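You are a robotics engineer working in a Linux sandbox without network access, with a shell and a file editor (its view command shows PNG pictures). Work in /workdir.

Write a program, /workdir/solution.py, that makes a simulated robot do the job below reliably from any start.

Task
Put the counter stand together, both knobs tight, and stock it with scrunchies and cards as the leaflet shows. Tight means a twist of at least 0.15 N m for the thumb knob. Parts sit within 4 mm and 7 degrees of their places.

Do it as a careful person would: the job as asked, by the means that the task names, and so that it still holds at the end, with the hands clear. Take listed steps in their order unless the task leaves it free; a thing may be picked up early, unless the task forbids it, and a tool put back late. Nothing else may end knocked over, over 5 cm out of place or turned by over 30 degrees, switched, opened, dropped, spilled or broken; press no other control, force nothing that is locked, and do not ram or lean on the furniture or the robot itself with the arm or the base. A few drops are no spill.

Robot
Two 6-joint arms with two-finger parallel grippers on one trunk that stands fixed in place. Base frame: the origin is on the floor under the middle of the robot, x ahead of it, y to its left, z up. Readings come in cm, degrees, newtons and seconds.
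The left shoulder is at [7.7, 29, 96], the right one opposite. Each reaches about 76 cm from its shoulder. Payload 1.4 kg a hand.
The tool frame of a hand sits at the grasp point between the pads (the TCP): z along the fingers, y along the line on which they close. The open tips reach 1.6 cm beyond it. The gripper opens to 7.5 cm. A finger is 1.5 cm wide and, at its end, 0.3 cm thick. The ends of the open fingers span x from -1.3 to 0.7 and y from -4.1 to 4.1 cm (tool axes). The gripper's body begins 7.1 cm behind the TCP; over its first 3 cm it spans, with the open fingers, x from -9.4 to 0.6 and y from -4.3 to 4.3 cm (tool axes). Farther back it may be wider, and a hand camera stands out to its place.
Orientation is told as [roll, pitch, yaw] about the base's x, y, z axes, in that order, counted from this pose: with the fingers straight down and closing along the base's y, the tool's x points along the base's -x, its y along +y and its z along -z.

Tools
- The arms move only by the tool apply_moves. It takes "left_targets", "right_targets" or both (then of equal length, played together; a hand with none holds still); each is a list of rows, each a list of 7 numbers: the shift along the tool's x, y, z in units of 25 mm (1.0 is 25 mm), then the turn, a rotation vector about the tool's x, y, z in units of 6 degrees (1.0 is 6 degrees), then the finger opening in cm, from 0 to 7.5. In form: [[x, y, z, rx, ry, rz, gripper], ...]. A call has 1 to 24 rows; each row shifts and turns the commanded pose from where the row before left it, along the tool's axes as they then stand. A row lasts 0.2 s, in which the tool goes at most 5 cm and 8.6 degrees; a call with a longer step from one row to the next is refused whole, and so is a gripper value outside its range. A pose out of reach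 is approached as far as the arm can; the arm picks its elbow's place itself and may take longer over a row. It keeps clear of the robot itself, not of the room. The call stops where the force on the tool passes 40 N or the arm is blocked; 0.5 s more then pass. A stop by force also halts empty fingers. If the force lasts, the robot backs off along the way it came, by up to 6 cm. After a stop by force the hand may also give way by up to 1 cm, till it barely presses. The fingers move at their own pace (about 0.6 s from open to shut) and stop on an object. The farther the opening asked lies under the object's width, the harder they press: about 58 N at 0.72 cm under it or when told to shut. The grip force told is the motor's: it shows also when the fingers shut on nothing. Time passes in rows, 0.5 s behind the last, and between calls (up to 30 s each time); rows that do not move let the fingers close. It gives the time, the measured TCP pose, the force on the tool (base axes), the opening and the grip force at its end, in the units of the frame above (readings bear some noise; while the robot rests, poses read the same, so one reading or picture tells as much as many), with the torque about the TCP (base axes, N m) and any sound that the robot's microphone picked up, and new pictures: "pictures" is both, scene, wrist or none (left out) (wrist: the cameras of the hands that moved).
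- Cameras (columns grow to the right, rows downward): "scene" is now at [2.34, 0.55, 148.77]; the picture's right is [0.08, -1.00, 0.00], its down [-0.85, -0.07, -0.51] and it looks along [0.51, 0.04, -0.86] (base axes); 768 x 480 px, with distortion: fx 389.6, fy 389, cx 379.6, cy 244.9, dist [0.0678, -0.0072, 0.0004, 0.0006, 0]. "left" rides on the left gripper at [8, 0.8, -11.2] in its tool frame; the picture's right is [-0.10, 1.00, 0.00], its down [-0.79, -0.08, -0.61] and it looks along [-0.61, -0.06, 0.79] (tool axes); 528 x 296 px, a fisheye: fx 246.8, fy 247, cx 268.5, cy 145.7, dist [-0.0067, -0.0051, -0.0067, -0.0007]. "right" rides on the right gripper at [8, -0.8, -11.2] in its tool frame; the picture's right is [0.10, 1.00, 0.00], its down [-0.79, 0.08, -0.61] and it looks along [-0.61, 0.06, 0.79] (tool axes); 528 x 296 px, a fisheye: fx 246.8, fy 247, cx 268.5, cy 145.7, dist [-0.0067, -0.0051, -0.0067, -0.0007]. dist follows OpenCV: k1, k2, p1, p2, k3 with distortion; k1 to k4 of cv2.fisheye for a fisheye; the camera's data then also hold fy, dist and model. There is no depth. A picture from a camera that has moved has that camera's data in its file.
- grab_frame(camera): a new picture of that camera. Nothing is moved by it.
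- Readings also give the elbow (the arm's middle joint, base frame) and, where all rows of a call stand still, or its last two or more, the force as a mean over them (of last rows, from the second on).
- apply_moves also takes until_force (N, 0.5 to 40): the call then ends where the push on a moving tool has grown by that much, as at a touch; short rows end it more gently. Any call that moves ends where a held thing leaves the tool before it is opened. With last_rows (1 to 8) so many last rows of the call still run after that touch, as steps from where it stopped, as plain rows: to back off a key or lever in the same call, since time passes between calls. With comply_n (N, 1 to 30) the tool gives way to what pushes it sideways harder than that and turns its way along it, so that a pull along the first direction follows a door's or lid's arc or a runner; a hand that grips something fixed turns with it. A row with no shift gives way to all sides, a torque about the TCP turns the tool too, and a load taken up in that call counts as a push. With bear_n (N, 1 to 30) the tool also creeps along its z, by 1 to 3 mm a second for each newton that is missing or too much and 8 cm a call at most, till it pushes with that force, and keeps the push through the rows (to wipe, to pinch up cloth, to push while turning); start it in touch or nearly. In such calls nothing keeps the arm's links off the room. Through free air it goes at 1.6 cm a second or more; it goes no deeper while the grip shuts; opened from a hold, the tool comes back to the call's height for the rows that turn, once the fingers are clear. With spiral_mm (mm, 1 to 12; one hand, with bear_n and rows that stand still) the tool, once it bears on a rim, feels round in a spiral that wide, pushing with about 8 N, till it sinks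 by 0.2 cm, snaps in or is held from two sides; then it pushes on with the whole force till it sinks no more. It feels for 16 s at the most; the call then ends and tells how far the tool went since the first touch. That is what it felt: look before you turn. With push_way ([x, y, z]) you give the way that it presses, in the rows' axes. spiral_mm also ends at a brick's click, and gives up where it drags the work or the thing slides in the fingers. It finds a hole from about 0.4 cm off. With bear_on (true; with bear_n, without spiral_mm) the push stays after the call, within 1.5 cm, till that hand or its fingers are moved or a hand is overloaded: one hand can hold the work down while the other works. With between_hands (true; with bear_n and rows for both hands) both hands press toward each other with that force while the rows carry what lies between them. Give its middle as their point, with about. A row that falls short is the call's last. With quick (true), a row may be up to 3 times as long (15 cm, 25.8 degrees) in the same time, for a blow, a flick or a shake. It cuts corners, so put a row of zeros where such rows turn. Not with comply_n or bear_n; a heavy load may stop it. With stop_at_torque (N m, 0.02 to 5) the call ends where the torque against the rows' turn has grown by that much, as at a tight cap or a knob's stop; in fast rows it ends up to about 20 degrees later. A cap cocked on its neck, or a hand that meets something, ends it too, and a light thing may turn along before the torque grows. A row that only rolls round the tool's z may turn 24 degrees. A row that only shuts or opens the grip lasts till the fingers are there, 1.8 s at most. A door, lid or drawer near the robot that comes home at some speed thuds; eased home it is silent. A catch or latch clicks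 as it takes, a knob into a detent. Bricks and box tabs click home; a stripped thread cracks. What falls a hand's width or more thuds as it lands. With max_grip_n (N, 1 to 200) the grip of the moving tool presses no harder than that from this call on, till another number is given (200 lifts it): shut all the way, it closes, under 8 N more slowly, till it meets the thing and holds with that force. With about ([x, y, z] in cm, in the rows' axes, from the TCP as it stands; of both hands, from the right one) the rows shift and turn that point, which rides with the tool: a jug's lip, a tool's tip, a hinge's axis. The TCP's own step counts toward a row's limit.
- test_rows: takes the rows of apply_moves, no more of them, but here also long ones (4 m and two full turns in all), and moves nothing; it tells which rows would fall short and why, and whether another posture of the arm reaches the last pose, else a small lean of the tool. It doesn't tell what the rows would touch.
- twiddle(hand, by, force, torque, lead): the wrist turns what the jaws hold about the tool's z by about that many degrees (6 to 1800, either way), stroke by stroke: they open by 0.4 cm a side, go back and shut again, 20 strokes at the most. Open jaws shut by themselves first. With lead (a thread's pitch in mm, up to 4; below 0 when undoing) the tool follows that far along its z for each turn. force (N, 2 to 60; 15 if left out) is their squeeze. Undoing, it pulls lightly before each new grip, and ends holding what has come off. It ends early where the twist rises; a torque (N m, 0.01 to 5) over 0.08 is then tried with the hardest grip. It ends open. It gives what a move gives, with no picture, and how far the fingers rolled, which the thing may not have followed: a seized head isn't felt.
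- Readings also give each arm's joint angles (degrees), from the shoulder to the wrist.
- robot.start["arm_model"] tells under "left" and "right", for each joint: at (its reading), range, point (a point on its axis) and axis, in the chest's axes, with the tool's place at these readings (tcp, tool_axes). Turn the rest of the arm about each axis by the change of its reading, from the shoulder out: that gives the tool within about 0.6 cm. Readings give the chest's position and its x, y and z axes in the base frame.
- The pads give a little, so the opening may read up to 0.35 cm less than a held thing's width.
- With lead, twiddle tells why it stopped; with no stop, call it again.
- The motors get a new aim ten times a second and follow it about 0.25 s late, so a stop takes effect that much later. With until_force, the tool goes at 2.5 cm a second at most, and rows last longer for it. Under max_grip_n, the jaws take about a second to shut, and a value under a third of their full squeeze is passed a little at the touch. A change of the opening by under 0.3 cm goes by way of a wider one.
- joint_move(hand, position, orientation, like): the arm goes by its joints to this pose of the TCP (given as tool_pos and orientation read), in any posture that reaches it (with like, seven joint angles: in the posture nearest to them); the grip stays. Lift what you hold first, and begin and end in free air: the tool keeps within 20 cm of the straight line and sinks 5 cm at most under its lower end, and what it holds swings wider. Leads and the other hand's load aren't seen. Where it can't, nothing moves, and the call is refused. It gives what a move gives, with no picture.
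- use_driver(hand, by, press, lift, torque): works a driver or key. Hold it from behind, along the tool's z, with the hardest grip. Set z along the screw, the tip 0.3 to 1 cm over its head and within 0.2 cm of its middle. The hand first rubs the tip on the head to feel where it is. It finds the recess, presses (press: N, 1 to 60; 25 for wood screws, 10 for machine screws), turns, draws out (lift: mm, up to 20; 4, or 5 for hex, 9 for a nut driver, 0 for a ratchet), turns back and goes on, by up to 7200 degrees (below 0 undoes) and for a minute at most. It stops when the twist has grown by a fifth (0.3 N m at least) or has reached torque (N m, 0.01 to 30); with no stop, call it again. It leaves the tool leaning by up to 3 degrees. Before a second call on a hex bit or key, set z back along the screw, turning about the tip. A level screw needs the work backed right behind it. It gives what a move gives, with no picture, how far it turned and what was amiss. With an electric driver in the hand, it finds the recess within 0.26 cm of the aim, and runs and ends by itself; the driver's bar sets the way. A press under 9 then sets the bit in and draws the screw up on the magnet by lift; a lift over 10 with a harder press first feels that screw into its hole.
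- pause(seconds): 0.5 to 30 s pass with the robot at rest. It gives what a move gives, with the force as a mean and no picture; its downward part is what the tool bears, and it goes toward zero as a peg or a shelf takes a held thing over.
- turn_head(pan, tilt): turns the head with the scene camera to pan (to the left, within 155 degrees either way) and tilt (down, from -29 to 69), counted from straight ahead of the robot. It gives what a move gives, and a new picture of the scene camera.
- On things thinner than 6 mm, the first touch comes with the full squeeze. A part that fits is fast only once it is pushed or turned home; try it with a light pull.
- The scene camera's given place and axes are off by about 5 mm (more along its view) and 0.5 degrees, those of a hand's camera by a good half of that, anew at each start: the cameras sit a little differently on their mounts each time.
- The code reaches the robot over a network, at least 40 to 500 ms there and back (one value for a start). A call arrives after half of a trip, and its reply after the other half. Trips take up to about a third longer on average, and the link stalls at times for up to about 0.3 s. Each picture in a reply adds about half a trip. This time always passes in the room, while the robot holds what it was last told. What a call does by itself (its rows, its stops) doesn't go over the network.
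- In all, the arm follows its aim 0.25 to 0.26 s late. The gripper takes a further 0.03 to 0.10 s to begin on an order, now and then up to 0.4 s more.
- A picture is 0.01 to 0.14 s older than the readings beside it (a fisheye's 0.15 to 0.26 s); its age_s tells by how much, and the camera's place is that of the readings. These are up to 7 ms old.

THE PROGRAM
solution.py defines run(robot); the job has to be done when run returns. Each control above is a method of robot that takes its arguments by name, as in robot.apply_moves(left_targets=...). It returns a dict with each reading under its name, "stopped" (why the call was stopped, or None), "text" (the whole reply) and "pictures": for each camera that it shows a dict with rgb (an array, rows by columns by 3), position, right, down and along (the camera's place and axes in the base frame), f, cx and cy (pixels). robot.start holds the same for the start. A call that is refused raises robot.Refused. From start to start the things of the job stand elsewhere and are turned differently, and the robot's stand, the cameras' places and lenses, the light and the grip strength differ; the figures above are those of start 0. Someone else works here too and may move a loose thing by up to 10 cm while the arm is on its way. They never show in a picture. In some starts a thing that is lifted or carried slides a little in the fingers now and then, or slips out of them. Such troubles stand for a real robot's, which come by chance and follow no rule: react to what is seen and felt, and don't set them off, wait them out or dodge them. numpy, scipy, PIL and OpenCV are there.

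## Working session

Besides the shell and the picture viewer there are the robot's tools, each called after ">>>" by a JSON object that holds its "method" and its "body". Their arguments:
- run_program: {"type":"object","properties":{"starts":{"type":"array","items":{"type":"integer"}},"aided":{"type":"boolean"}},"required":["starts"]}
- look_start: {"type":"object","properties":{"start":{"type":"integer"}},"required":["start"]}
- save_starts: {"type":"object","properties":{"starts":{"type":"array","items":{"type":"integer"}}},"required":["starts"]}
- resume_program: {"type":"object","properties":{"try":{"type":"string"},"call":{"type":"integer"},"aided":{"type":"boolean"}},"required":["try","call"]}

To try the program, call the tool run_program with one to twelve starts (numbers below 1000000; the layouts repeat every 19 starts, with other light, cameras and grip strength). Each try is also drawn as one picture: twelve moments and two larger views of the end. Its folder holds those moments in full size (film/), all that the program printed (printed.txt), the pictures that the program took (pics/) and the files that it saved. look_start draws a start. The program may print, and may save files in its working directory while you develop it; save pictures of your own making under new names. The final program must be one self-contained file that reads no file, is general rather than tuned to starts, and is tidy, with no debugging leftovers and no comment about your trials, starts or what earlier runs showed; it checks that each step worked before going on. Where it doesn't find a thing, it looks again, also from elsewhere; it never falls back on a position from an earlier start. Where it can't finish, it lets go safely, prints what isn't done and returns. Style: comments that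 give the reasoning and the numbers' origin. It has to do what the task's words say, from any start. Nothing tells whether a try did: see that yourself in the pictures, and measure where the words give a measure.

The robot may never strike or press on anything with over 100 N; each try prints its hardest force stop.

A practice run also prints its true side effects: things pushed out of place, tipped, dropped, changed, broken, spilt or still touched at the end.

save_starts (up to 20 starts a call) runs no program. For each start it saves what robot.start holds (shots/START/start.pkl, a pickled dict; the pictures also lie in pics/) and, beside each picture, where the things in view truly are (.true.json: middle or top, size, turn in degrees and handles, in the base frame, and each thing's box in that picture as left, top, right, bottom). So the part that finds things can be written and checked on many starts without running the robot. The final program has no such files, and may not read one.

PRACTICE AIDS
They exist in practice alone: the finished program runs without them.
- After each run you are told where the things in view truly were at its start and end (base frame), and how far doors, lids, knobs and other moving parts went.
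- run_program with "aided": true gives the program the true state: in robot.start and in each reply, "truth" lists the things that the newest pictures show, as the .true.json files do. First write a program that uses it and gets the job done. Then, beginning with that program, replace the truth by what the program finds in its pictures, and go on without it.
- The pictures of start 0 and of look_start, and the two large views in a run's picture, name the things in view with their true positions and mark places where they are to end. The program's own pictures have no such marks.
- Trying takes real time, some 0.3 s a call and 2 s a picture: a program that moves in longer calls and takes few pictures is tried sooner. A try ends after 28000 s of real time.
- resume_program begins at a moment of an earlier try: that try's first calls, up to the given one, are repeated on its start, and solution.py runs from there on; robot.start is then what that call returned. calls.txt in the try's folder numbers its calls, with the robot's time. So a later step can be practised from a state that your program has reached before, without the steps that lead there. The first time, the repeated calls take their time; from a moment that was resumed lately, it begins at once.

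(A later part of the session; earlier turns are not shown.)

>>> {"method": "run_program", "body": {"starts": [0,12,7,14,15,16,17], "aided": true}}

```text
start 0: the program ran to its end; ended at 153 s after 115 calls; force stops 0; side effects: none; picture: runs/013_start0/film.png
truly, at the start (base frame, cm): stand plinth middle [60.6, -7.7, 75.3], turned 87.0 degrees; stand upright middle [32.7, 9.7, 74.8], turned 90.0 degrees; scrunchie post middle [51.2, 9.9, 78.4], turned -93.0 degrees; stand upright middle [37.0, 8.2, 74.8], turned 96.0 degrees; scrunchie post middle [46.0, 3.3, 78.4], turned -109.0 degrees; hook rail middle [41.1, -15.8, 75.3], turned 90.0 degrees; header card middle [63.6, -38.5, 77.6], turned -90.0 degrees; hang card middle [55.0, -42.7, 78.8], turned -90.0 degrees; hang card middle [48.4, -34.3, 78.8], turned -90.0 degrees; hang card middle [48.4, -42.7, 78.8], turned -90.0 degrees; hang card middle [55.0, -34.3, 78.8], turned -90.0 degrees; stand scrunchie middle [46.4, 35.9, 74.7], turned -6.0 degrees; stand scrunchie middle [37.8, 26.1, 74.7], turned 178.0 degrees; stand scrunchie middle [69.0, 26.1, 74.7], turned 18.0 degrees; stand scrunchie middle [38.4, 41.0, 74.7], turned -4.0 degrees; stand scrunchie middle [55.5, 38.7, 74.7], turned 59.0 degrees
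truly, at the end (base frame, cm): stand plinth middle [60.6, -7.7, 75.3], turned 87.0 degrees; stand upright middle [32.7, 9.7, 74.8], turned 90.0 degrees; scrunchie post middle [51.2, 9.9, 78.4], turned -93.0 degrees; stand upright middle [37.0, 8.2, 74.8], turned 96.0 degrees; scrunchie post middle [46.0, 3.3, 78.4], turned -109.0 degrees; hook rail middle [41.1, -15.8, 75.3], turned 90.0 degrees; header card middle [63.6, -38.5, 77.6], turned -90.0 degrees; hang card middle [55.0, -42.7, 78.8], turned -90.0 degrees; hang card middle [48.4, -34.3, 78.8], turned -90.0 degrees; hang card middle [48.4, -42.7, 78.8], turned -90.0 degrees; hang card middle [55.0, -34.3, 78.8], turned -90.0 degrees; stand scrunchie middle [46.4, 35.9, 74.7], turned -6.0 degrees; stand scrunchie middle [37.8, 26.1, 74.7], turned 178.0 degrees; stand scrunchie middle [69.0, 26.1, 74.7], turned 18.0 degrees; stand scrunchie middle [38.4, 41.0, 74.7], turned -4.0 degrees; stand scrunchie middle [55.5, 38.7, 74.7], turned 59.0 degrees

start 12: the program ran to its end; ended at 196 s after 115 calls; force stops 0; side effects: none; picture: runs/013_start12/film.png
truly, at the start (base frame, cm): stand plinth middle [56.7, 12.6, 75.3], turned -92.0 degrees; stand upright middle [29.4, 26.4, 74.8], turned 79.0 degrees; scrunchie post middle [47.1, 28.8, 78.4], turned -72.0 degrees; stand upright middle [37.8, 28.9, 74.8], turned 78.0 degrees; scrunchie post middle [40.2, 17.1, 78.4], turned -83.0 degrees; hook rail middle [33.6, -0.4, 75.3], turned -113.0 degrees; header card middle [65.9, -24.8, 77.6], turned -60.0 degrees; hang card middle [60.5, -32.7, 78.8], turned -60.0 degrees; hang card middle [50.6, -28.8, 78.8], turned -60.0 degrees; hang card middle [54.8, -36.0, 78.8], turned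 -60.0 degrees; hang card middle [56.3, -25.5, 78.8], turned -60.0 degrees; stand scrunchie middle [60.4, 62.6, 74.7], turned 63.0 degrees; stand scrunchie middle [56.2, 39.2, 74.7], turned -3.0 degrees; stand scrunchie middle [67.3, 50.6, 74.7], turned 103.0 degrees; stand scrunchie middle [42.9, 58.4, 74.7], turned 6.0 degrees; stand scrunchie middle [55.9, 52.0, 74.7], turned -137.0 degrees
truly, at the end (base frame, cm): stand plinth middle [56.7, 12.6, 75.3], turned -92.0 degrees; stand upright middle [29.4, 26.4, 74.8], turned 79.0 degrees; scrunchie post middle [47.1, 28.8, 78.4], turned -72.0 degrees; stand upright middle [37.8, 28.9, 74.8], turned 78.0 degrees; scrunchie post middle [40.2, 17.1, 78.4], turned -83.0 degrees; hook rail middle [33.6, -0.4, 75.3], turned -113.0 degrees; header card middle [65.9, -24.8, 77.6], turned -60.0 degrees; hang card middle [60.5, -32.7, 78.8], turned -60.0 degrees; hang card middle [50.6, -28.8, 78.8], turned -60.0 degrees; hang card middle [54.8, -36.0, 78.8], turned -60.0 degrees; hang card middle [56.3, -25.5, 78.8], turned -60.0 degrees; stand scrunchie middle [60.4, 62.6, 74.7], turned 63.0 degrees; stand scrunchie middle [56.2, 39.2, 74.7], turned -3.0 degrees; stand scrunchie middle [67.3, 50.6, 74.7], turned 103.0 degrees; stand scrunchie middle [42.9, 58.4, 74.7], turned 6.0 degrees; stand scrunchie middle [55.9, 52.0, 74.7], turned -137.0 degrees

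start 7: the program ran to its end; ended at 207 s after 114 calls; force stops 0; side effects: none; picture: runs/013_start7/film.png
truly, at the start (base frame, cm): stand plinth middle [64.0, -0.6, 75.3], turned -83.0 degrees; stand upright middle [37.7, 11.5, 74.8], turned 95.0 degrees; scrunchie post middle [53.1, 4.8, 78.4], turned -126.0 degrees; stand upright middle [42.5, 13.7, 74.8], turned 93.0 degrees; scrunchie post middle [48.5, 10.4, 78.4], turned -111.0 degrees; hook rail middle [45.1, -10.1, 75.3], turned -91.0 degrees; header card middle [65.6, -33.4, 77.6], turned -91.0 degrees; hang card middle [56.9, -37.4, 78.8], turned -91.0 degrees; hang card middle [50.4, -28.9, 78.8], turned -91.0 degrees; hang card middle [50.3, -37.3, 78.8], turned -91.0 degrees; hang card middle [57.0, -29.0, 78.8], turned -91.0 degrees; stand scrunchie middle [45.7, 37.8, 74.7], turned -81.0 degrees; stand scrunchie middle [40.3, 28.7, 74.7], turned 80.0 degrees; stand scrunchie middle [67.6, 37.2, 74.7], turned 36.0 degrees; stand scrunchie middle [39.1, 46.9, 74.7], turned 151.0 degrees; stand scrunchie middle [54.0, 47.2, 74.7], turned 134.0 degrees
truly, at the end (base frame, cm): stand plinth middle [64.0, -0.6, 75.3], turned -83.0 degrees; stand upright middle [37.7, 11.5, 74.8], turned 95.0 degrees; scrunchie post middle [53.1, 4.8, 78.4], turned -126.0 degrees; stand upright middle [42.5, 13.7, 74.8], turned 93.0 degrees; scrunchie post middle [48.5, 10.4, 78.4], turned -111.0 degrees; hook rail middle [45.1, -10.1, 75.3], turned -91.0 degrees; header card middle [65.6, -33.4, 77.6], turned -91.0 degrees; hang card middle [56.9, -37.4, 78.8], turned -91.0 degrees; hang card middle [50.4, -28.9, 78.8], turned -91.0 degrees; hang card middle [50.3, -37.3, 78.8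], turned -91.0 degrees; hang card middle [57.0, -29.0, 78.8], turned -91.0 degrees; stand scrunchie middle [45.7, 37.8, 74.7], turned -81.0 degrees; stand scrunchie middle [40.3, 28.7, 74.7], turned 80.0 degrees; stand scrunchie middle [67.6, 37.2, 74.7], turned 36.0 degrees; stand scrunchie middle [39.1, 46.9, 74.7], turned 151.0 degrees; stand scrunchie middle [54.0, 47.2, 74.7], turned 134.0 degrees

start 14: the program ran to its end; ended at 164 s after 115 calls; force stops 0; side effects: none; picture: runs/013_start14/film.png
truly, at the start (base frame, cm): stand plinth middle [58.1, 4.4, 75.3], turned -98.0 degrees; stand upright middle [30.5, 19.5, 74.8], turned 83.0 degrees; scrunchie post middle [42.4, 20.8, 78.4], turned -96.0 degrees; stand upright middle [38.2, 19.1, 74.8], turned 95.0 degrees; scrunchie post middle [45.0, 14.5, 78.4], turned -66.0 degrees; hook rail middle [36.1, -5.2, 75.3], turned 105.0 degrees; header card middle [62.3, -28.5, 77.6], turned -88.0 degrees; hang card middle [53.8, -33.0, 78.8], turned -88.0 degrees; hang card middle [46.9, -24.8, 78.8], turned -88.0 degrees; hang card middle [47.2, -33.2, 78.8], turned -88.0 degrees; hang card middle [53.5, -24.6, 78.8], turned -88.0 degrees; stand scrunchie middle [47.2, 33.8, 74.7], turned -174.0 degrees; stand scrunchie middle [52.1, 54.6, 74.7], turned -50.0 degrees; stand scrunchie middle [62.6, 49.0, 74.7], turned -114.0 degrees; stand scrunchie middle [35.7, 40.0, 74.7], turned 53.0 degrees; stand scrunchie middle [48.0, 42.9, 74.7], turned -13.0 degrees
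truly, at the end (base frame, cm): stand plinth middle [58.1, 4.4, 75.3], turned -98.0 degrees; stand upright middle [30.5, 19.5, 74.8], turned 83.0 degrees; scrunchie post middle [42.4, 20.8, 78.4], turned -96.0 degrees; stand upright middle [38.2, 19.1, 74.8], turned 95.0 degrees; scrunchie post middle [45.0, 14.5, 78.4], turned -66.0 degrees; hook rail middle [36.1, -5.2, 75.3], turned 105.0 degrees; header card middle [62.3, -28.5, 77.6], turned -88.0 degrees; hang card middle [53.8, -33.0, 78.8], turned -88.0 degrees; hang card middle [46.9, -24.8, 78.8], turned -88.0 degrees; hang card middle [47.2, -33.2, 78.8], turned -88.0 degrees; hang card middle [53.5, -24.6, 78.8], turned -88.0 degrees; stand scrunchie middle [47.2, 33.8, 74.7], turned -174.0 degrees; stand scrunchie middle [52.1, 54.6, 74.7], turned -50.0 degrees; stand scrunchie middle [62.6, 49.0, 74.7], turned -114.0 degrees; stand scrunchie middle [35.7, 40.0, 74.7], turned 53.0 degrees; stand scrunchie middle [48.0, 42.9, 74.7], turned -13.0 degrees

start 15: the program ran to its end; ended at 183 s after 115 calls; force stops 0; side effects: none; picture: runs/013_start15/film.png
truly, at the start (base frame, cm): stand plinth middle [63.8, 13.0, 75.3], turned -88.0 degrees; stand upright middle [36.2, 21.4, 74.8], turned 98.0 degrees; scrunchie post middle [54.3, 25.7, 78.4], turned -59.0 degrees; stand upright middle [44.7, 23.3, 74.8], turned 89.0 degrees; scrunchie post middle [53.0, 9.4, 78.4], turned -87.0 degrees; hook rail middle [42.1, -2.5, 75.3], turned -88.0 degrees; header card middle [68.4, -31.7, 77.6], turned -114.0 degrees; hang card middle [58.8, -31.9, 78.8], turned -114.0 degrees; hang card middle [56.2, -21.5, 78.8], turned -114.0 degrees; hang card middle [52.7, -29.2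, 78.8], turned -114.0 degrees; hang card middle [62.2, -24.3, 78.8], turned -114.0 degrees; stand scrunchie middle [55.3, 43.5, 74.7], turned -65.0 degrees; stand scrunchie middle [37.7, 35.6, 74.7], turned -25.0 degrees; stand scrunchie middle [67.9, 43.6, 74.7], turned 6.0 degrees; stand scrunchie middle [47.8, 52.9, 74.7], turned -53.0 degrees; stand scrunchie middle [74.6, 59.0, 74.7], turned 5.0 degrees
truly, at the end (base frame, cm): stand plinth middle [63.8, 13.0, 75.3], turned -88.0 degrees; stand upright middle [36.2, 21.4, 74.8], turned 98.0 degrees; scrunchie post middle [54.3, 25.7, 78.4], turned -59.0 degrees; stand upright middle [44.7, 23.3, 74.8], turned 89.0 degrees; scrunchie post middle [53.0, 9.4, 78.4], turned -87.0 degrees; hook rail middle [42.1, -2.5, 75.3], turned -88.0 degrees; header card middle [68.4, -31.7, 77.6], turned -114.0 degrees; hang card middle [58.8, -31.9, 78.8], turned -114.0 degrees; hang card middle [56.2, -21.5, 78.8], turned -114.0 degrees; hang card middle [52.7, -29.2, 78.8], turned -114.0 degrees; hang card middle [62.2, -24.3, 78.8], turned -114.0 degrees; stand scrunchie middle [55.3, 43.5, 74.7], turned -65.0 degrees; stand scrunchie middle [37.7, 35.6, 74.7], turned -25.0 degrees; stand scrunchie middle [67.9, 43.6, 74.7], turned 6.0 degrees; stand scrunchie middle [47.8, 52.9, 74.7], turned -53.0 degrees; stand scrunchie middle [74.6, 59.0, 74.7], turned 5.0 degrees

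start 16: the program ran to its end; ended at 180 s after 114 calls; force stops 0; side effects: none; picture: runs/013_start16/film.png
truly, at the start (base frame, cm): stand plinth middle [64.5, -5.6, 75.3], turned -92.0 degrees; stand upright middle [33.5, 4.1, 74.8], turned 97.0 degrees; scrunchie post middle [54.3, 7.3, 78.4], turned -97.0 degrees; stand upright middle [44.6, 9.4, 74.8], turned 97.0 degrees; scrunchie post middle [49.6, -3.2, 78.4], turned -61.0 degrees; hook rail middle [41.9, -19.6, 75.3], turned -87.0 degrees; header card middle [69.6, -43.2, 77.6], turned -105.0 degrees; hang card middle [60.2, -45.1, 78.8], turned -105.0 degrees; hang card middle [56.0, -35.3, 78.8], turned -105.0 degrees; hang card middle [53.8, -43.4, 78.8], turned -105.0 degrees; hang card middle [62.3, -37.0, 78.8], turned -105.0 degrees; stand scrunchie middle [58.6, 30.4, 74.7], turned 115.0 degrees; stand scrunchie middle [45.9, 28.5, 74.7], turned 168.0 degrees; stand scrunchie middle [73.4, 25.6, 74.7], turned -55.0 degrees; stand scrunchie middle [68.9, 41.0, 74.7], turned -155.0 degrees; stand scrunchie middle [44.0, 40.6, 74.7], turned 54.0 degrees
truly, at the end (base frame, cm): stand plinth middle [64.5, -5.6, 75.3], turned -92.0 degrees; stand upright middle [33.5, 4.1, 74.8], turned 97.0 degrees; scrunchie post middle [54.3, 7.3, 78.4], turned -97.0 degrees; stand upright middle [44.6, 9.4, 74.8], turned 97.0 degrees; scrunchie post middle [49.6, -3.2, 78.4], turned -61.0 degrees; hook rail middle [41.9, -19.6, 75.3], turned -87.0 degrees; header card middle [69.6, -43.2, 77.6], turned -105.0 degrees; hang card middle [60.2, -45.1, 78.8], turned -105.0 degrees; hang card middle [56.0, -35.3, 78.8], turned -105.0 degrees; hang card middle [53.8, -43.4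, 78.8], turned -105.0 degrees; hang card middle [62.3, -37.0, 78.8], turned -105.0 degrees; stand scrunchie middle [58.6, 30.4, 74.7], turned 115.0 degrees; stand scrunchie middle [45.9, 28.5, 74.7], turned 168.0 degrees; stand scrunchie middle [73.4, 25.6, 74.7], turned -55.0 degrees; stand scrunchie middle [68.9, 41.0, 74.7], turned -155.0 degrees; stand scrunchie middle [44.0, 40.6, 74.7], turned 54.0 degrees

start 17: the program ran to its end; ended at 161 s after 115 calls; force stops 0; side effects: none; picture: runs/013_start17/film.png
truly, at the start (base frame, cm): stand plinth middle [59.2, 15.3, 75.3], turned -86.0 degrees; stand upright middle [31.0, 34.6, 74.8], turned 70.0 degrees; scrunchie post middle [47.7, 34.9, 78.4], turned -62.0 degrees; stand upright middle [39.5, 25.7, 74.8], turned 85.0 degrees; scrunchie post middle [45.1, 20.1, 78.4], turned -55.0 degrees; hook rail middle [35.7, 2.4, 75.3], turned -140.0 degrees; header card middle [64.2, -19.4, 77.6], turned -92.0 degrees; hang card middle [55.4, -23.4, 78.8], turned -92.0 degrees; hang card middle [49.1, -14.8, 78.8], turned -92.0 degrees; hang card middle [48.8, -23.2, 78.8], turned -92.0 degrees; hang card middle [55.7, -15.0, 78.8], turned -92.0 degrees; stand scrunchie middle [46.6, 61.8, 74.7], turned 77.0 degrees; stand scrunchie middle [34.0, 50.3, 74.7], turned 167.0 degrees; stand scrunchie middle [56.6, 42.5, 74.7], turned 101.0 degrees; stand scrunchie middle [55.7, 57.6, 74.7], turned -167.0 degrees; stand scrunchie middle [71.0, 45.8, 74.7], turned 91.0 degrees
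truly, at the end (base frame, cm): stand plinth middle [59.2, 15.3, 75.3], turned -86.0 degrees; stand upright middle [31.0, 34.6, 74.8], turned 70.0 degrees; scrunchie post middle [47.7, 34.9, 78.4], turned -62.0 degrees; stand upright middle [39.5, 25.7, 74.8], turned 85.0 degrees; scrunchie post middle [45.1, 20.1, 78.4], turned -55.0 degrees; hook rail middle [35.7, 2.4, 75.3], turned -140.0 degrees; header card middle [64.2, -19.4, 77.6], turned -92.0 degrees; hang card middle [55.4, -23.4, 78.8], turned -92.0 degrees; hang card middle [49.1, -14.8, 78.8], turned -92.0 degrees; hang card middle [48.8, -23.2, 78.8], turned -92.0 degrees; hang card middle [55.7, -15.0, 78.8], turned -92.0 degrees; stand scrunchie middle [46.6, 61.8, 74.7], turned 77.0 degrees; stand scrunchie middle [34.0, 50.3, 74.7], turned 167.0 degrees; stand scrunchie middle [56.6, 42.5, 74.7], turned 101.0 degrees; stand scrunchie middle [55.7, 57.6, 74.7], turned -167.0 degrees; stand scrunchie middle [71.0, 45.8, 74.7], turned 91.0 degrees
```

```bash
cd /workdir/runs; cat 013*/debug.txt | grep -v 'CHECK\|cpu' | cut -c1-200
```

```text
(no output)
```

```bash
cd /workdir; ls; ls dev; wc -l dev/*.py; ls runs | tail -40
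```

```text
dev
pics
runs
shots
solution.py
start0
ba.py
ba1.0.pkl
ba2.2.pkl
ba4.pkl
build.py
e1.py
e2.py
e3.py
e4.py
e5.py
e6.py
lab.py
old_parts.py
p10_geom.py
p20_vision.py
p30_parts.py
p40_world.py
p50_arm.py
p60_rig.py
p70_hands.py
probe_base.py
sheet.py
show.py
t_survey.py
tail_dev.py
   64 dev/ba.py
   13 dev/build.py
   31 dev/e1.py
   33 dev/e2.py
   17 dev/e3.py
   22 dev/e4.py
   16 dev/e5.py
   17 dev/e6.py
   69 dev/lab.py
   19 dev/old_parts.py
   81 dev/p10_geom.py
  333 dev/p20_vision.py
   75 dev/p30_parts.py
  227 dev/p40_world.py
  342 dev/p50_arm.py
  146 dev/p60_rig.py
   96 dev/p70_hands.py
   65 dev/probe_base.py
   19 dev/sheet.py
   40 dev/show.py
   16 dev/t_survey.py
   77 dev/tail_dev.py
 1818 total
002_start7
003_start13
003_start5
003_start8
004_start11
004_start18
004_start2
004_start4
005_start0
005_start1
005_start3
005_start6
006_start0
006_start10
006_start12
006_start3
006_start6
006_start9
007_start3
007_start6
008_start3
009_start3
010_start3
011_start3
012_start3
013_start0
013_start12
013_start14
013_start15
013_start16
013_start17
013_start7
```

```bash
cd /workdir/dev; cat p10_geom.py p20_vision.py
```

```text
import itertools

import cv2
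import numpy as np
from scipy.spatial import ConvexHull
from scipy.spatial.transform import Rotation

# ---------------------------------------------------------------- poses
# A pose is a 4 x 4 matrix, lengths are in cm. A "twist" is a small change of a
# pose in its own axes: three shifts, then a rotation vector in radians.

DEG = np.pi / 180
EX, EY, EZ = np.eye(3)


def pose(position=(0, 0, 0), axes=np.eye(3)):
    out = np.eye(4)
    out[:3, :3], out[:3, 3] = axes, position
    return out


def shift(x=0.0, y=0.0, z=0.0):
    return pose((x, y, z))


def rot(vector):
    return cv2.Rodrigues(np.array(vector, float))[0]


def turn(axis, degrees):
    return pose(axes=rot(np.asarray(axis) * degrees * DEG))


def inv(at):
    return pose(-at[:3, :3].T @ at[:3, 3], at[:3, :3].T)


def moved(at, twist):
    return at @ pose(twist[:3], rot(twist[3:]))


def twist_to(start, end):
    step = inv(start) @ end
    return np.r_[step[:3, 3], Rotation.from_matrix(step[:3, :3]).as_rotvec()]


def twist_map(at):
    """Matrix that turns a twist of a frame into the twist of the pose `at` riding on it."""
    back = at[:3, :3].T
    return np.block([[back, back @ np.cross(at[:3, 3], np.eye(3))], [np.zeros((3, 3)), back]])


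def put(at, points):
    return np.asarray(points, float) @ at[:3, :3].T + at[:3, 3]


def norm(vectors):
    return np.linalg.norm(vectors, axis=-1)


def unit(vectors):
    return np.asarray(vectors) / np.maximum(norm(vectors), 1e-9)[..., None]


def heading(vector):
    return np.arctan2(vector[1], vector[0]) / DEG


def wrap(degrees, period=360):
    return (degrees + period / 2) % period - period / 2


def angle(a, b):
    return np.arccos(np.clip(unit(a) @ unit(b), -1, 1)) / DEG


def spread(cm, degrees):
    """Covariance of a twist from its standard deviations (one or three of each)."""
    return np.diag(np.r_[np.ones(3) * cm + 1e-3, (np.ones(3) * degrees + 1e-2) * DEG] ** 2)


# ---------------------------------------------------------------- pictures
# A colour is the pair log(R/G), log(B/G) less that of the table top in the same
# picture, which takes out shade and colour cast. Each class is a line between two
# such pairs (its paler and its deeper look) and a tolerance round that line.
COLOURS = {
    "table": ((0.03, 0.02), (-0.07, -0.04), 0.07),
    "white": ((0.13, 0.05), (0.22, 0.13), 0.07),
    "wood": ((0.40, -0.22), (0.60, -0.62), 0.13),
    "pink": ((0.68, 0.33), (1.25, 0.62), 0.19),
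    "purple": ((0.52, 0.80), (0.80, 1.30), 0.24),
    "teal": ((-0.45, 0.10), (-2.50, 0.18), 0.19),
    "yellow": ((0.36, -0.90), (0.50, -2.60), 0.19),
    "red": ((1.15, 0.12), (2.50, 0.20), 0.24),
    "orange": ((0.76, -0.45), (1.05, -1.15), 0.19),
    "green": ((-0.32, -0.38), (-1.20, -1.20), 0.24),
    "blue": ((-0.20, 0.50), (-0.80, 0.90), 0.24),
}


def sample(image, pixels):
    """Bilinear look-up; pixels has the shape (rows, columns, 2)."""
    return cv2.remap(image, pixels.astype(np.float32), None, cv2.INTER_LINEAR,
                     borderMode=cv2.BORDER_REPLICATE)


def disc(radius):
    return cv2.getStructuringElement(cv2.MORPH_ELLIPSE, (2 * radius + 1,) * 2)


class View:
    """A picture, its lens, and the pose `at` of its camera (axes: right, down, along)."""

    def __init__(self, picture):
        self.rgb = picture["rgb"].astype(np.float32)
        axes = np.c_[picture["right"], picture["down"], picture["along"]]
        self.at = pose(picture["position"], Rotation.from_matrix(axes).as_matrix())
        self.told = self.at
        self.focal = np.array([picture["f"], picture["fy"]])
        self.centre = np.array([picture["cx"], picture["cy"]])
        self.dist = np.array(picture["dist"], float)
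        self.fisheye = picture["model"] == "fisheye"
        self.hidden = np.ones(self.rgb.shape[:2], np.uint8)
        self.hidden[3:-3, 3:-3] = 0
        if self.fisheye:  # its picture is a circle as wide as the frame
            rows, columns = np.indices(self.hidden.shape)
            self.hidden[np.hypot(columns - self.centre[0], rows - self.centre[1]) > 255] = 1
        self.soft = cv2.GaussianBlur(self.rgb, (0, 0), 0.7)
        logs = np.log(self.soft + 3)
        self.light = np.log(self.soft.mean(2) + 3)
        chroma = logs[..., ::2] - logs[..., 1:2]
        table = np.array([-0.18, -0.15], np.float32)
        for reach in (0.14, 0.07):
            near = (norm(chroma - table) < reach) & (self.soft[..., 1] > 50)
            if near.sum() > 500:
                table = np.median(chroma[near], 0)
        self.chroma = chroma - table
        self.table_light = np.percentile(self.light[near], 75) if near.any() else np.log(130)
        self.cache = {}

    def colour(self, name):
        """How well each pixel fits a class, from 0 to 1."""
        if name not in self.cache:
            if name == "any":
                out = np.ones_like(self.light)
            elif name == "black":  # the fingers
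                out = (self.table_light - 0.45 - self.light) / 0.3
            elif name == "dark":  # darker than all round it, as a hole is
                around = cv2.morphologyEx(self.light, cv2.MORPH_CLOSE, np.ones((31, 31)))
                out = (around - self.light) / 0.5 - 0.3
            else:
                pale, deep, tolerance = (np.float32(v) for v in COLOURS[name])
                line = deep - pale
                part = np.clip((self.chroma - pale) @ line / (line @ line), 0, 1)
                out = 2 - 1.5 * norm(self.chroma - pale - part[..., None] * line) / tolerance
                # The grippers are as colourless as the white parts, but far darker.
                dimmest = -0.85 if name == "white" else -2.0
                out = np.minimum(out, (self.light - self.table_light - dimmest) / 0.25)
            self.cache[name] = np.clip(out, 0, 1).astype(np.float32)
        return self.cache[name]

    def slope(self, name, blur):
        """Gradient of a blurred class, scaled so that a clean border gives 1."""
        if (name, blur) not in self.cache:
            down, right = np.gradient(cv2.GaussianBlur(self.colour(name), (0, 0), blur))
            self.cache[name, blur] = np.dstack([right, down]) * np.float32(2.5 * blur)
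        return self.cache[name, blur]

    def lens(self, points):
        """Pixels of points given in the camera's axes."""
        k = self.dist
        if self.fisheye:
            off = np.arctan2(norm(points[..., :2]), points[..., 2])[..., None]
            flat = unit(points[..., :2]) * off * np.polyval([*k[::-1], 1], np.minimum(off, 1.3) ** 2)
        else:
            flat = np.clip(points[..., :2] / np.maximum(points[..., 2:], 1e-3), -2, 2)
            square = (flat ** 2).sum(-1, keepdims=True)
            skew = k[[3, 2]]
            flat = flat * (np.polyval([k[4], k[1], k[0], 1], square) + 2 * (flat @ skew)[..., None]) + square * skew
        return flat * self.focal + self.centre

    def project(self, points):
        return self.lens(put(inv(self.at), points))

    def rays(self, pixels):
        flat = goal = (np.asarray(pixels, float) - self.centre) / self.focal
        for _ in range(8):  # the distortion is mild, so plain iteration undoes it
            off = norm(flat)[..., None]
            ray = np.concatenate([unit(flat) * np.sin(off), np.cos(off)] if self.fisheye
                                 else [flat, np.ones_like(off)], -1)
            flat = flat + goal - (self.lens(ray) - self.centre) / self.focal
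        return unit(ray) @ self.at[:3, :3].T

    def on_level(self, pixels, height):
        rays = self.rays(pixels)
        return self.at[:3, 3] + rays * (height - self.at[2, 3]) / np.minimum(rays[..., 2:], -1e-3)

    def shows(self, pixels):
        columns, rows = np.clip(np.rint(pixels), 0, np.array(self.hidden.shape[::-1]) - 1).astype(int).T
        return self.hidden[rows, columns] == 0


# ---------------------------------------------------------------- shapes

class Shape:
    """Convex solids and flat marks, kept as short pieces of edge.

    A piece is a row of five vectors: its middle, its extent, the normals of the two
    faces that meet there, and a direction that points out of the coloured area.
    """

    def __init__(self, pieces=np.zeros((0, 5, 3)), colours=(), solids=()):
        self.pieces, self.colours, self.solids = np.array(pieces), np.array(colours, "U8"), list(solids)

    def __add__(self, other):
        return Shape(np.r_[self.pieces, other.pieces], np.r_[self.colours, other.colours],
                     self.solids + other.solids)

    def placed(self, at):
        pieces = self.pieces @ at[:3, :3].T
        pieces[:, 0] += at[:3, 3]
        back = inv(at)
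        return Shape(pieces, self.colours, [(planes @ back, put(at, corners)) for planes, corners in self.solids])

    def bulk(self, at=np.eye(4)):
        """The solids alone, placed."""
        return Shape(solids=self.solids).placed(at)

    def corners(self):
        return np.concatenate([corners for _, corners in self.solids])

    def near(self, points, margin):
        """The solids that come within a margin of the points' bounding box."""
        low, high = points.min(0) - margin, points.max(0) + margin
        return Shape(solids=[(planes, corners) for planes, corners in self.solids
                             if (corners.max(0) > low).all() and (corners.min(0) < high).all()])

    def entry(self, eye, points):
        """Where rays from eye through points first enter a solid; 1 is at the point."""
        first = np.full(len(points), np.inf)
        for planes, _ in self.solids:
            rate = planes[:, :3] @ (points - eye).T + 1e-12
            cut = -(planes[:, :3] @ eye + planes[:, 3])[:, None] / rate
            enter = np.where(rate < 0, cut, 0).max(0)
            hit = (enter > 0) & (enter < np.where(rate > 0, cut, np.inf).min(0))
            first[hit] = np.minimum(first, enter)[hit]
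        return first

    def gap(self, points):
        """A lower bound of each point's distance from the solids."""
        gaps = [(planes[:, :3] @ points.T + planes[:, 3:]).max(0) for planes, _ in self.solids]
        return np.min(gaps + [np.full(len(points), np.inf)], 0)


def cut_up(start, end, *vectors):
    count = int(np.ceil(norm(end - start) / 0.35))
    return [[start + (end - start) * (i + 0.5) / count, (end - start) / count, *vectors] for i in range(count)]


def solid(colour, corners):
    """The convex hull of the corners; with no colour it only hides and blocks."""
    hull = ConvexHull(corners)
    pieces = []
    for face, neighbours in enumerate(hull.neighbors if colour else ()):
        for corner, other in enumerate(neighbours):
            a, b = hull.equations[[face, other], :3]
            if face < other and a @ b < 0.9999:
                pieces += cut_up(*hull.points[np.delete(hull.simplices[face], corner)], a, b, unit(a + b))
    return Shape(np.reshape(pieces, (-1, 5, 3)), [colour] * len(pieces),
                 [(np.unique(hull.equations.round(6), axis=0), hull.points[hull.vertices])])


def box(colour, xs, ys, zs):
    return solid(colour, list(itertools.product(xs, ys, zs)))


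def ring(radius, height=0.0, count=20):
    angles = (np.arange(count) + 0.5) * 2 * np.pi / count
    return np.c_[radius * np.cos(angles), radius * np.sin(angles), np.full(count, height)]


def turned(colour, *profile):
    """A round solid from (radius, height) pairs."""
    return solid(colour, np.concatenate([ring(*pair) for pair in profile]))


def mark(colour, corners, normal=EZ):
    """A hole or a label on a face; the corners go anticlockwise round the normal."""
    corners = np.array(corners, float)
    pieces = []
    for start, end in zip(corners, np.roll(corners, -1, 0)):
        pieces += cut_up(start, end, normal, normal, unit(np.cross(end - start, normal)))
    return Shape(pieces, [colour] * len(pieces))


# ---------------------------------------------------------------- fitting shapes to pictures

class Outline:
    """The pieces of a shape's edge that a view should show, and how they move with a twist."""

    def __init__(self, view, shape, at, cover):
        self.view = view
        to_camera = inv(view.at) @ at
        eye = inv(to_camera)[:3, 3]
        middle, extent, face_a, face_b, out = shape.pieces.transpose(1, 0, 2)
        sight = unit(eye - middle)
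        a, b = (sight * face_a).sum(1), (sight * face_b).sum(1)
        flat = (face_a == face_b).all(1)
        keep = np.flatnonzero(np.where(flat, a > 0.2, a * b < 0) & view.shows(view.lens(put(to_camera, middle))))
        middle, extent, flat = middle[keep], extent[keep], flat[keep]
        side = unit(np.cross(extent, sight[keep]))
        side *= np.sign((side * out[keep]).sum(1))[:, None]
        # An outer edge counts only where the shape itself is not behind it.
        clear = shape.entry(eye, middle + 0.06 * side) > np.where(flat, 0.98, 1e9)
        for margin in (-0.013, 0.013):  # three pixels either way
            beside = middle + margin * side * norm(eye - middle)[:, None]
            clear &= cover.entry(view.at[:3, 3], put(at, beside)) > 0.97
        pixels = view.lens(put(to_camera, middle))
        along = (view.lens(put(to_camera, middle + 0.01 * extent)) - pixels) * 100
        normals = unit(along)[:, ::-1] * [1, -1]
        normals *= np.sign(((view.lens(put(to_camera, middle + 0.01 * side)) - pixels) * normals).sum(1))[:, None]
        self.pixels, self.normals, self.points = pixels[clear], normals[clear], middle[clear]
        self.colours = shape.colours[keep][clear]
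        self.weights = np.minimum(norm(along[clear]) / 3, 1)  # pieces under 3 px share their evidence
        self.flow = np.stack([view.lens(put(moved(to_camera, step), self.points)) - self.pixels
                              for step in np.eye(6) * 1e-4], -1) * 1e4

    def scores(self, twists, blur):
        """How much border of the right colour lies under the outline, for each twist."""
        total = np.zeros(len(twists))
        thin = 1 + len(self.pixels) // 250
        for name in set(self.colours):
            pick = np.flatnonzero(self.colours == name)[::thin]
            pixels = self.pixels[pick, :, None] + self.flow[pick] @ twists.T + 0.5
            slope = self.view.slope(name, blur)
            slope = slope[np.clip(pixels[:, 1], 0, len(slope) - 1).astype(int),
                          np.clip(pixels[:, 0], 0, slope.shape[1] - 1).astype(int)]
            total += thin * self.weights[pick] @ np.maximum(-np.einsum("ntk,nk->nt", slope, self.normals[pick]), 0)
        return total

    def edges(self, reach):
        """Offset in pixels to the likeliest edge across each piece, and the trust in it."""
        steps = np.arange(-reach - 3, reach + 3.1, 0.5)
        line = self.pixels[:, None] + steps[:, None] * self.normals[:, None]
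        rgb = sample(self.view.soft, line)
        fits = np.zeros(line.shape[:2])
        for name in set(self.colours):
            fits[self.colours == name] = sample(self.view.colour(name), line[self.colours == name])
        change = norm(rgb[:, 7:-5] - rgb[:, 5:-7])
        contrast = norm(rgb[:, 9:-3] - rgb[:, 3:-9]) / (norm(rgb[:, 6:-6]) + 30)
        inside, outside = np.maximum(fits[:, :-12], fits[:, 3:-9]), fits[:, 12:]
        trust = np.clip(contrast / 0.15 - 0.2, 0, 1) * inside * (1 - 0.6 * outside)
        before, here, after = change[:, :-2], change[:, 1:-1], change[:, 2:]
        trust = trust[:, 1:-1] * (here >= before) * (here > after)
        best = (trust * (contrast[:, 1:-1] + 0.1) * np.exp(-(steps[7:-7] / reach) ** 2)).argmax(1)
        before, here, after, trust = (v[np.arange(len(best)), best] for v in (before, here, after, trust))
        peak = np.clip((after - before) / (4 * here - 2 * before - 2 * after + 1e-9), -1, 1)
        return steps[7 + best] + 0.5 * peak, trust


class Fit:
    """The pose `at` of a shape that best explains a view, given a guess and its covariance.

    A random search on blurred colour maps gets within a pixel or two; least squares on
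    the sharp edges does the rest. `due` is the length of outline that should show, in
    pieces, and `match` the share of it that was found. `rough` is how far, in cm, a true
    outline may stray from the shape's.
    """

    def __init__(self, view, shape, guess, doubt, cover, rough=0.0):
        self.view, self.shape, self.guess, self.stiffness = view, shape, guess, np.linalg.inv(doubt)
        self.cover = cover.near(np.vstack([put(guess, shape.corners()), view.at[:3, 3]]), 2)
        self.at, self.doubt, self.match, self.due = guess, doubt, 0.0, 0.0
        rough *= view.focal[0] / norm(guess[:3, 3] - view.at[:3, 3])
        self.search(doubt)
        for reach, slack in ((4, 1.5), (3, 0.8), (2.5, 0.5)):
            self.refine(reach + round(rough), slack + rough, 1 + rough)

    def search(self, doubt):
        random = np.random.default_rng(0)
        for _ in range(7):
            outline = Outline(self.view, self.shape, self.at, self.cover)
            if not len(outline.pixels):
                return
            wander = np.sqrt(((outline.flow @ doubt) * outline.flow).sum() / len(outline.pixels))
            if wander < 1.5:
                return
            twists = random.standard_normal((600, 6)) @ np.linalg.cholesky(doubt).T * 1.2
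            twists[0] = 0
            score = outline.scores(twists, 1.5 if wander < 7 else 3 if wander < 16 else 6)
            away = twists + twist_to(self.guess, self.at)
            score = score / max(score.max(), 1) - 0.004 * ((away @ self.stiffness) * away).sum(1)
            best = twists[np.argsort(-score)[:25]]
            self.at = moved(self.at, best[0])
            doubt = 0.6 * np.cov(best.T) + 0.03 * doubt

    def refine(self, reach, slack, error):
        """One round of matching edges. Neighbours err together, hence a whole pixel of error."""
        outline = Outline(self.view, self.shape, self.at, self.cover)
        if not len(outline.pixels):
            self.match = self.due = 0.0
            return
        offset, trust = outline.edges(reach)
        rate = np.einsum("nk,nki->ni", outline.normals, outline.flow)
        away, step = twist_to(self.guess, self.at), np.zeros(6)
        for _ in range(6):
            weight = outline.weights * trust / (1 + ((offset - rate @ step) / slack) ** 2) / error ** 2
            self.doubt = np.linalg.inv((rate.T * weight) @ rate + self.stiffness)
            step = self.doubt @ (rate.T @ (weight * offset) - self.stiffness @ away)
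        self.at = moved(self.at, step)
        self.due = outline.weights.sum()
        self.match = outline.weights @ ((abs(offset - rate @ step) < 1.3 * error) & (trust > 0.15)) / self.due
```

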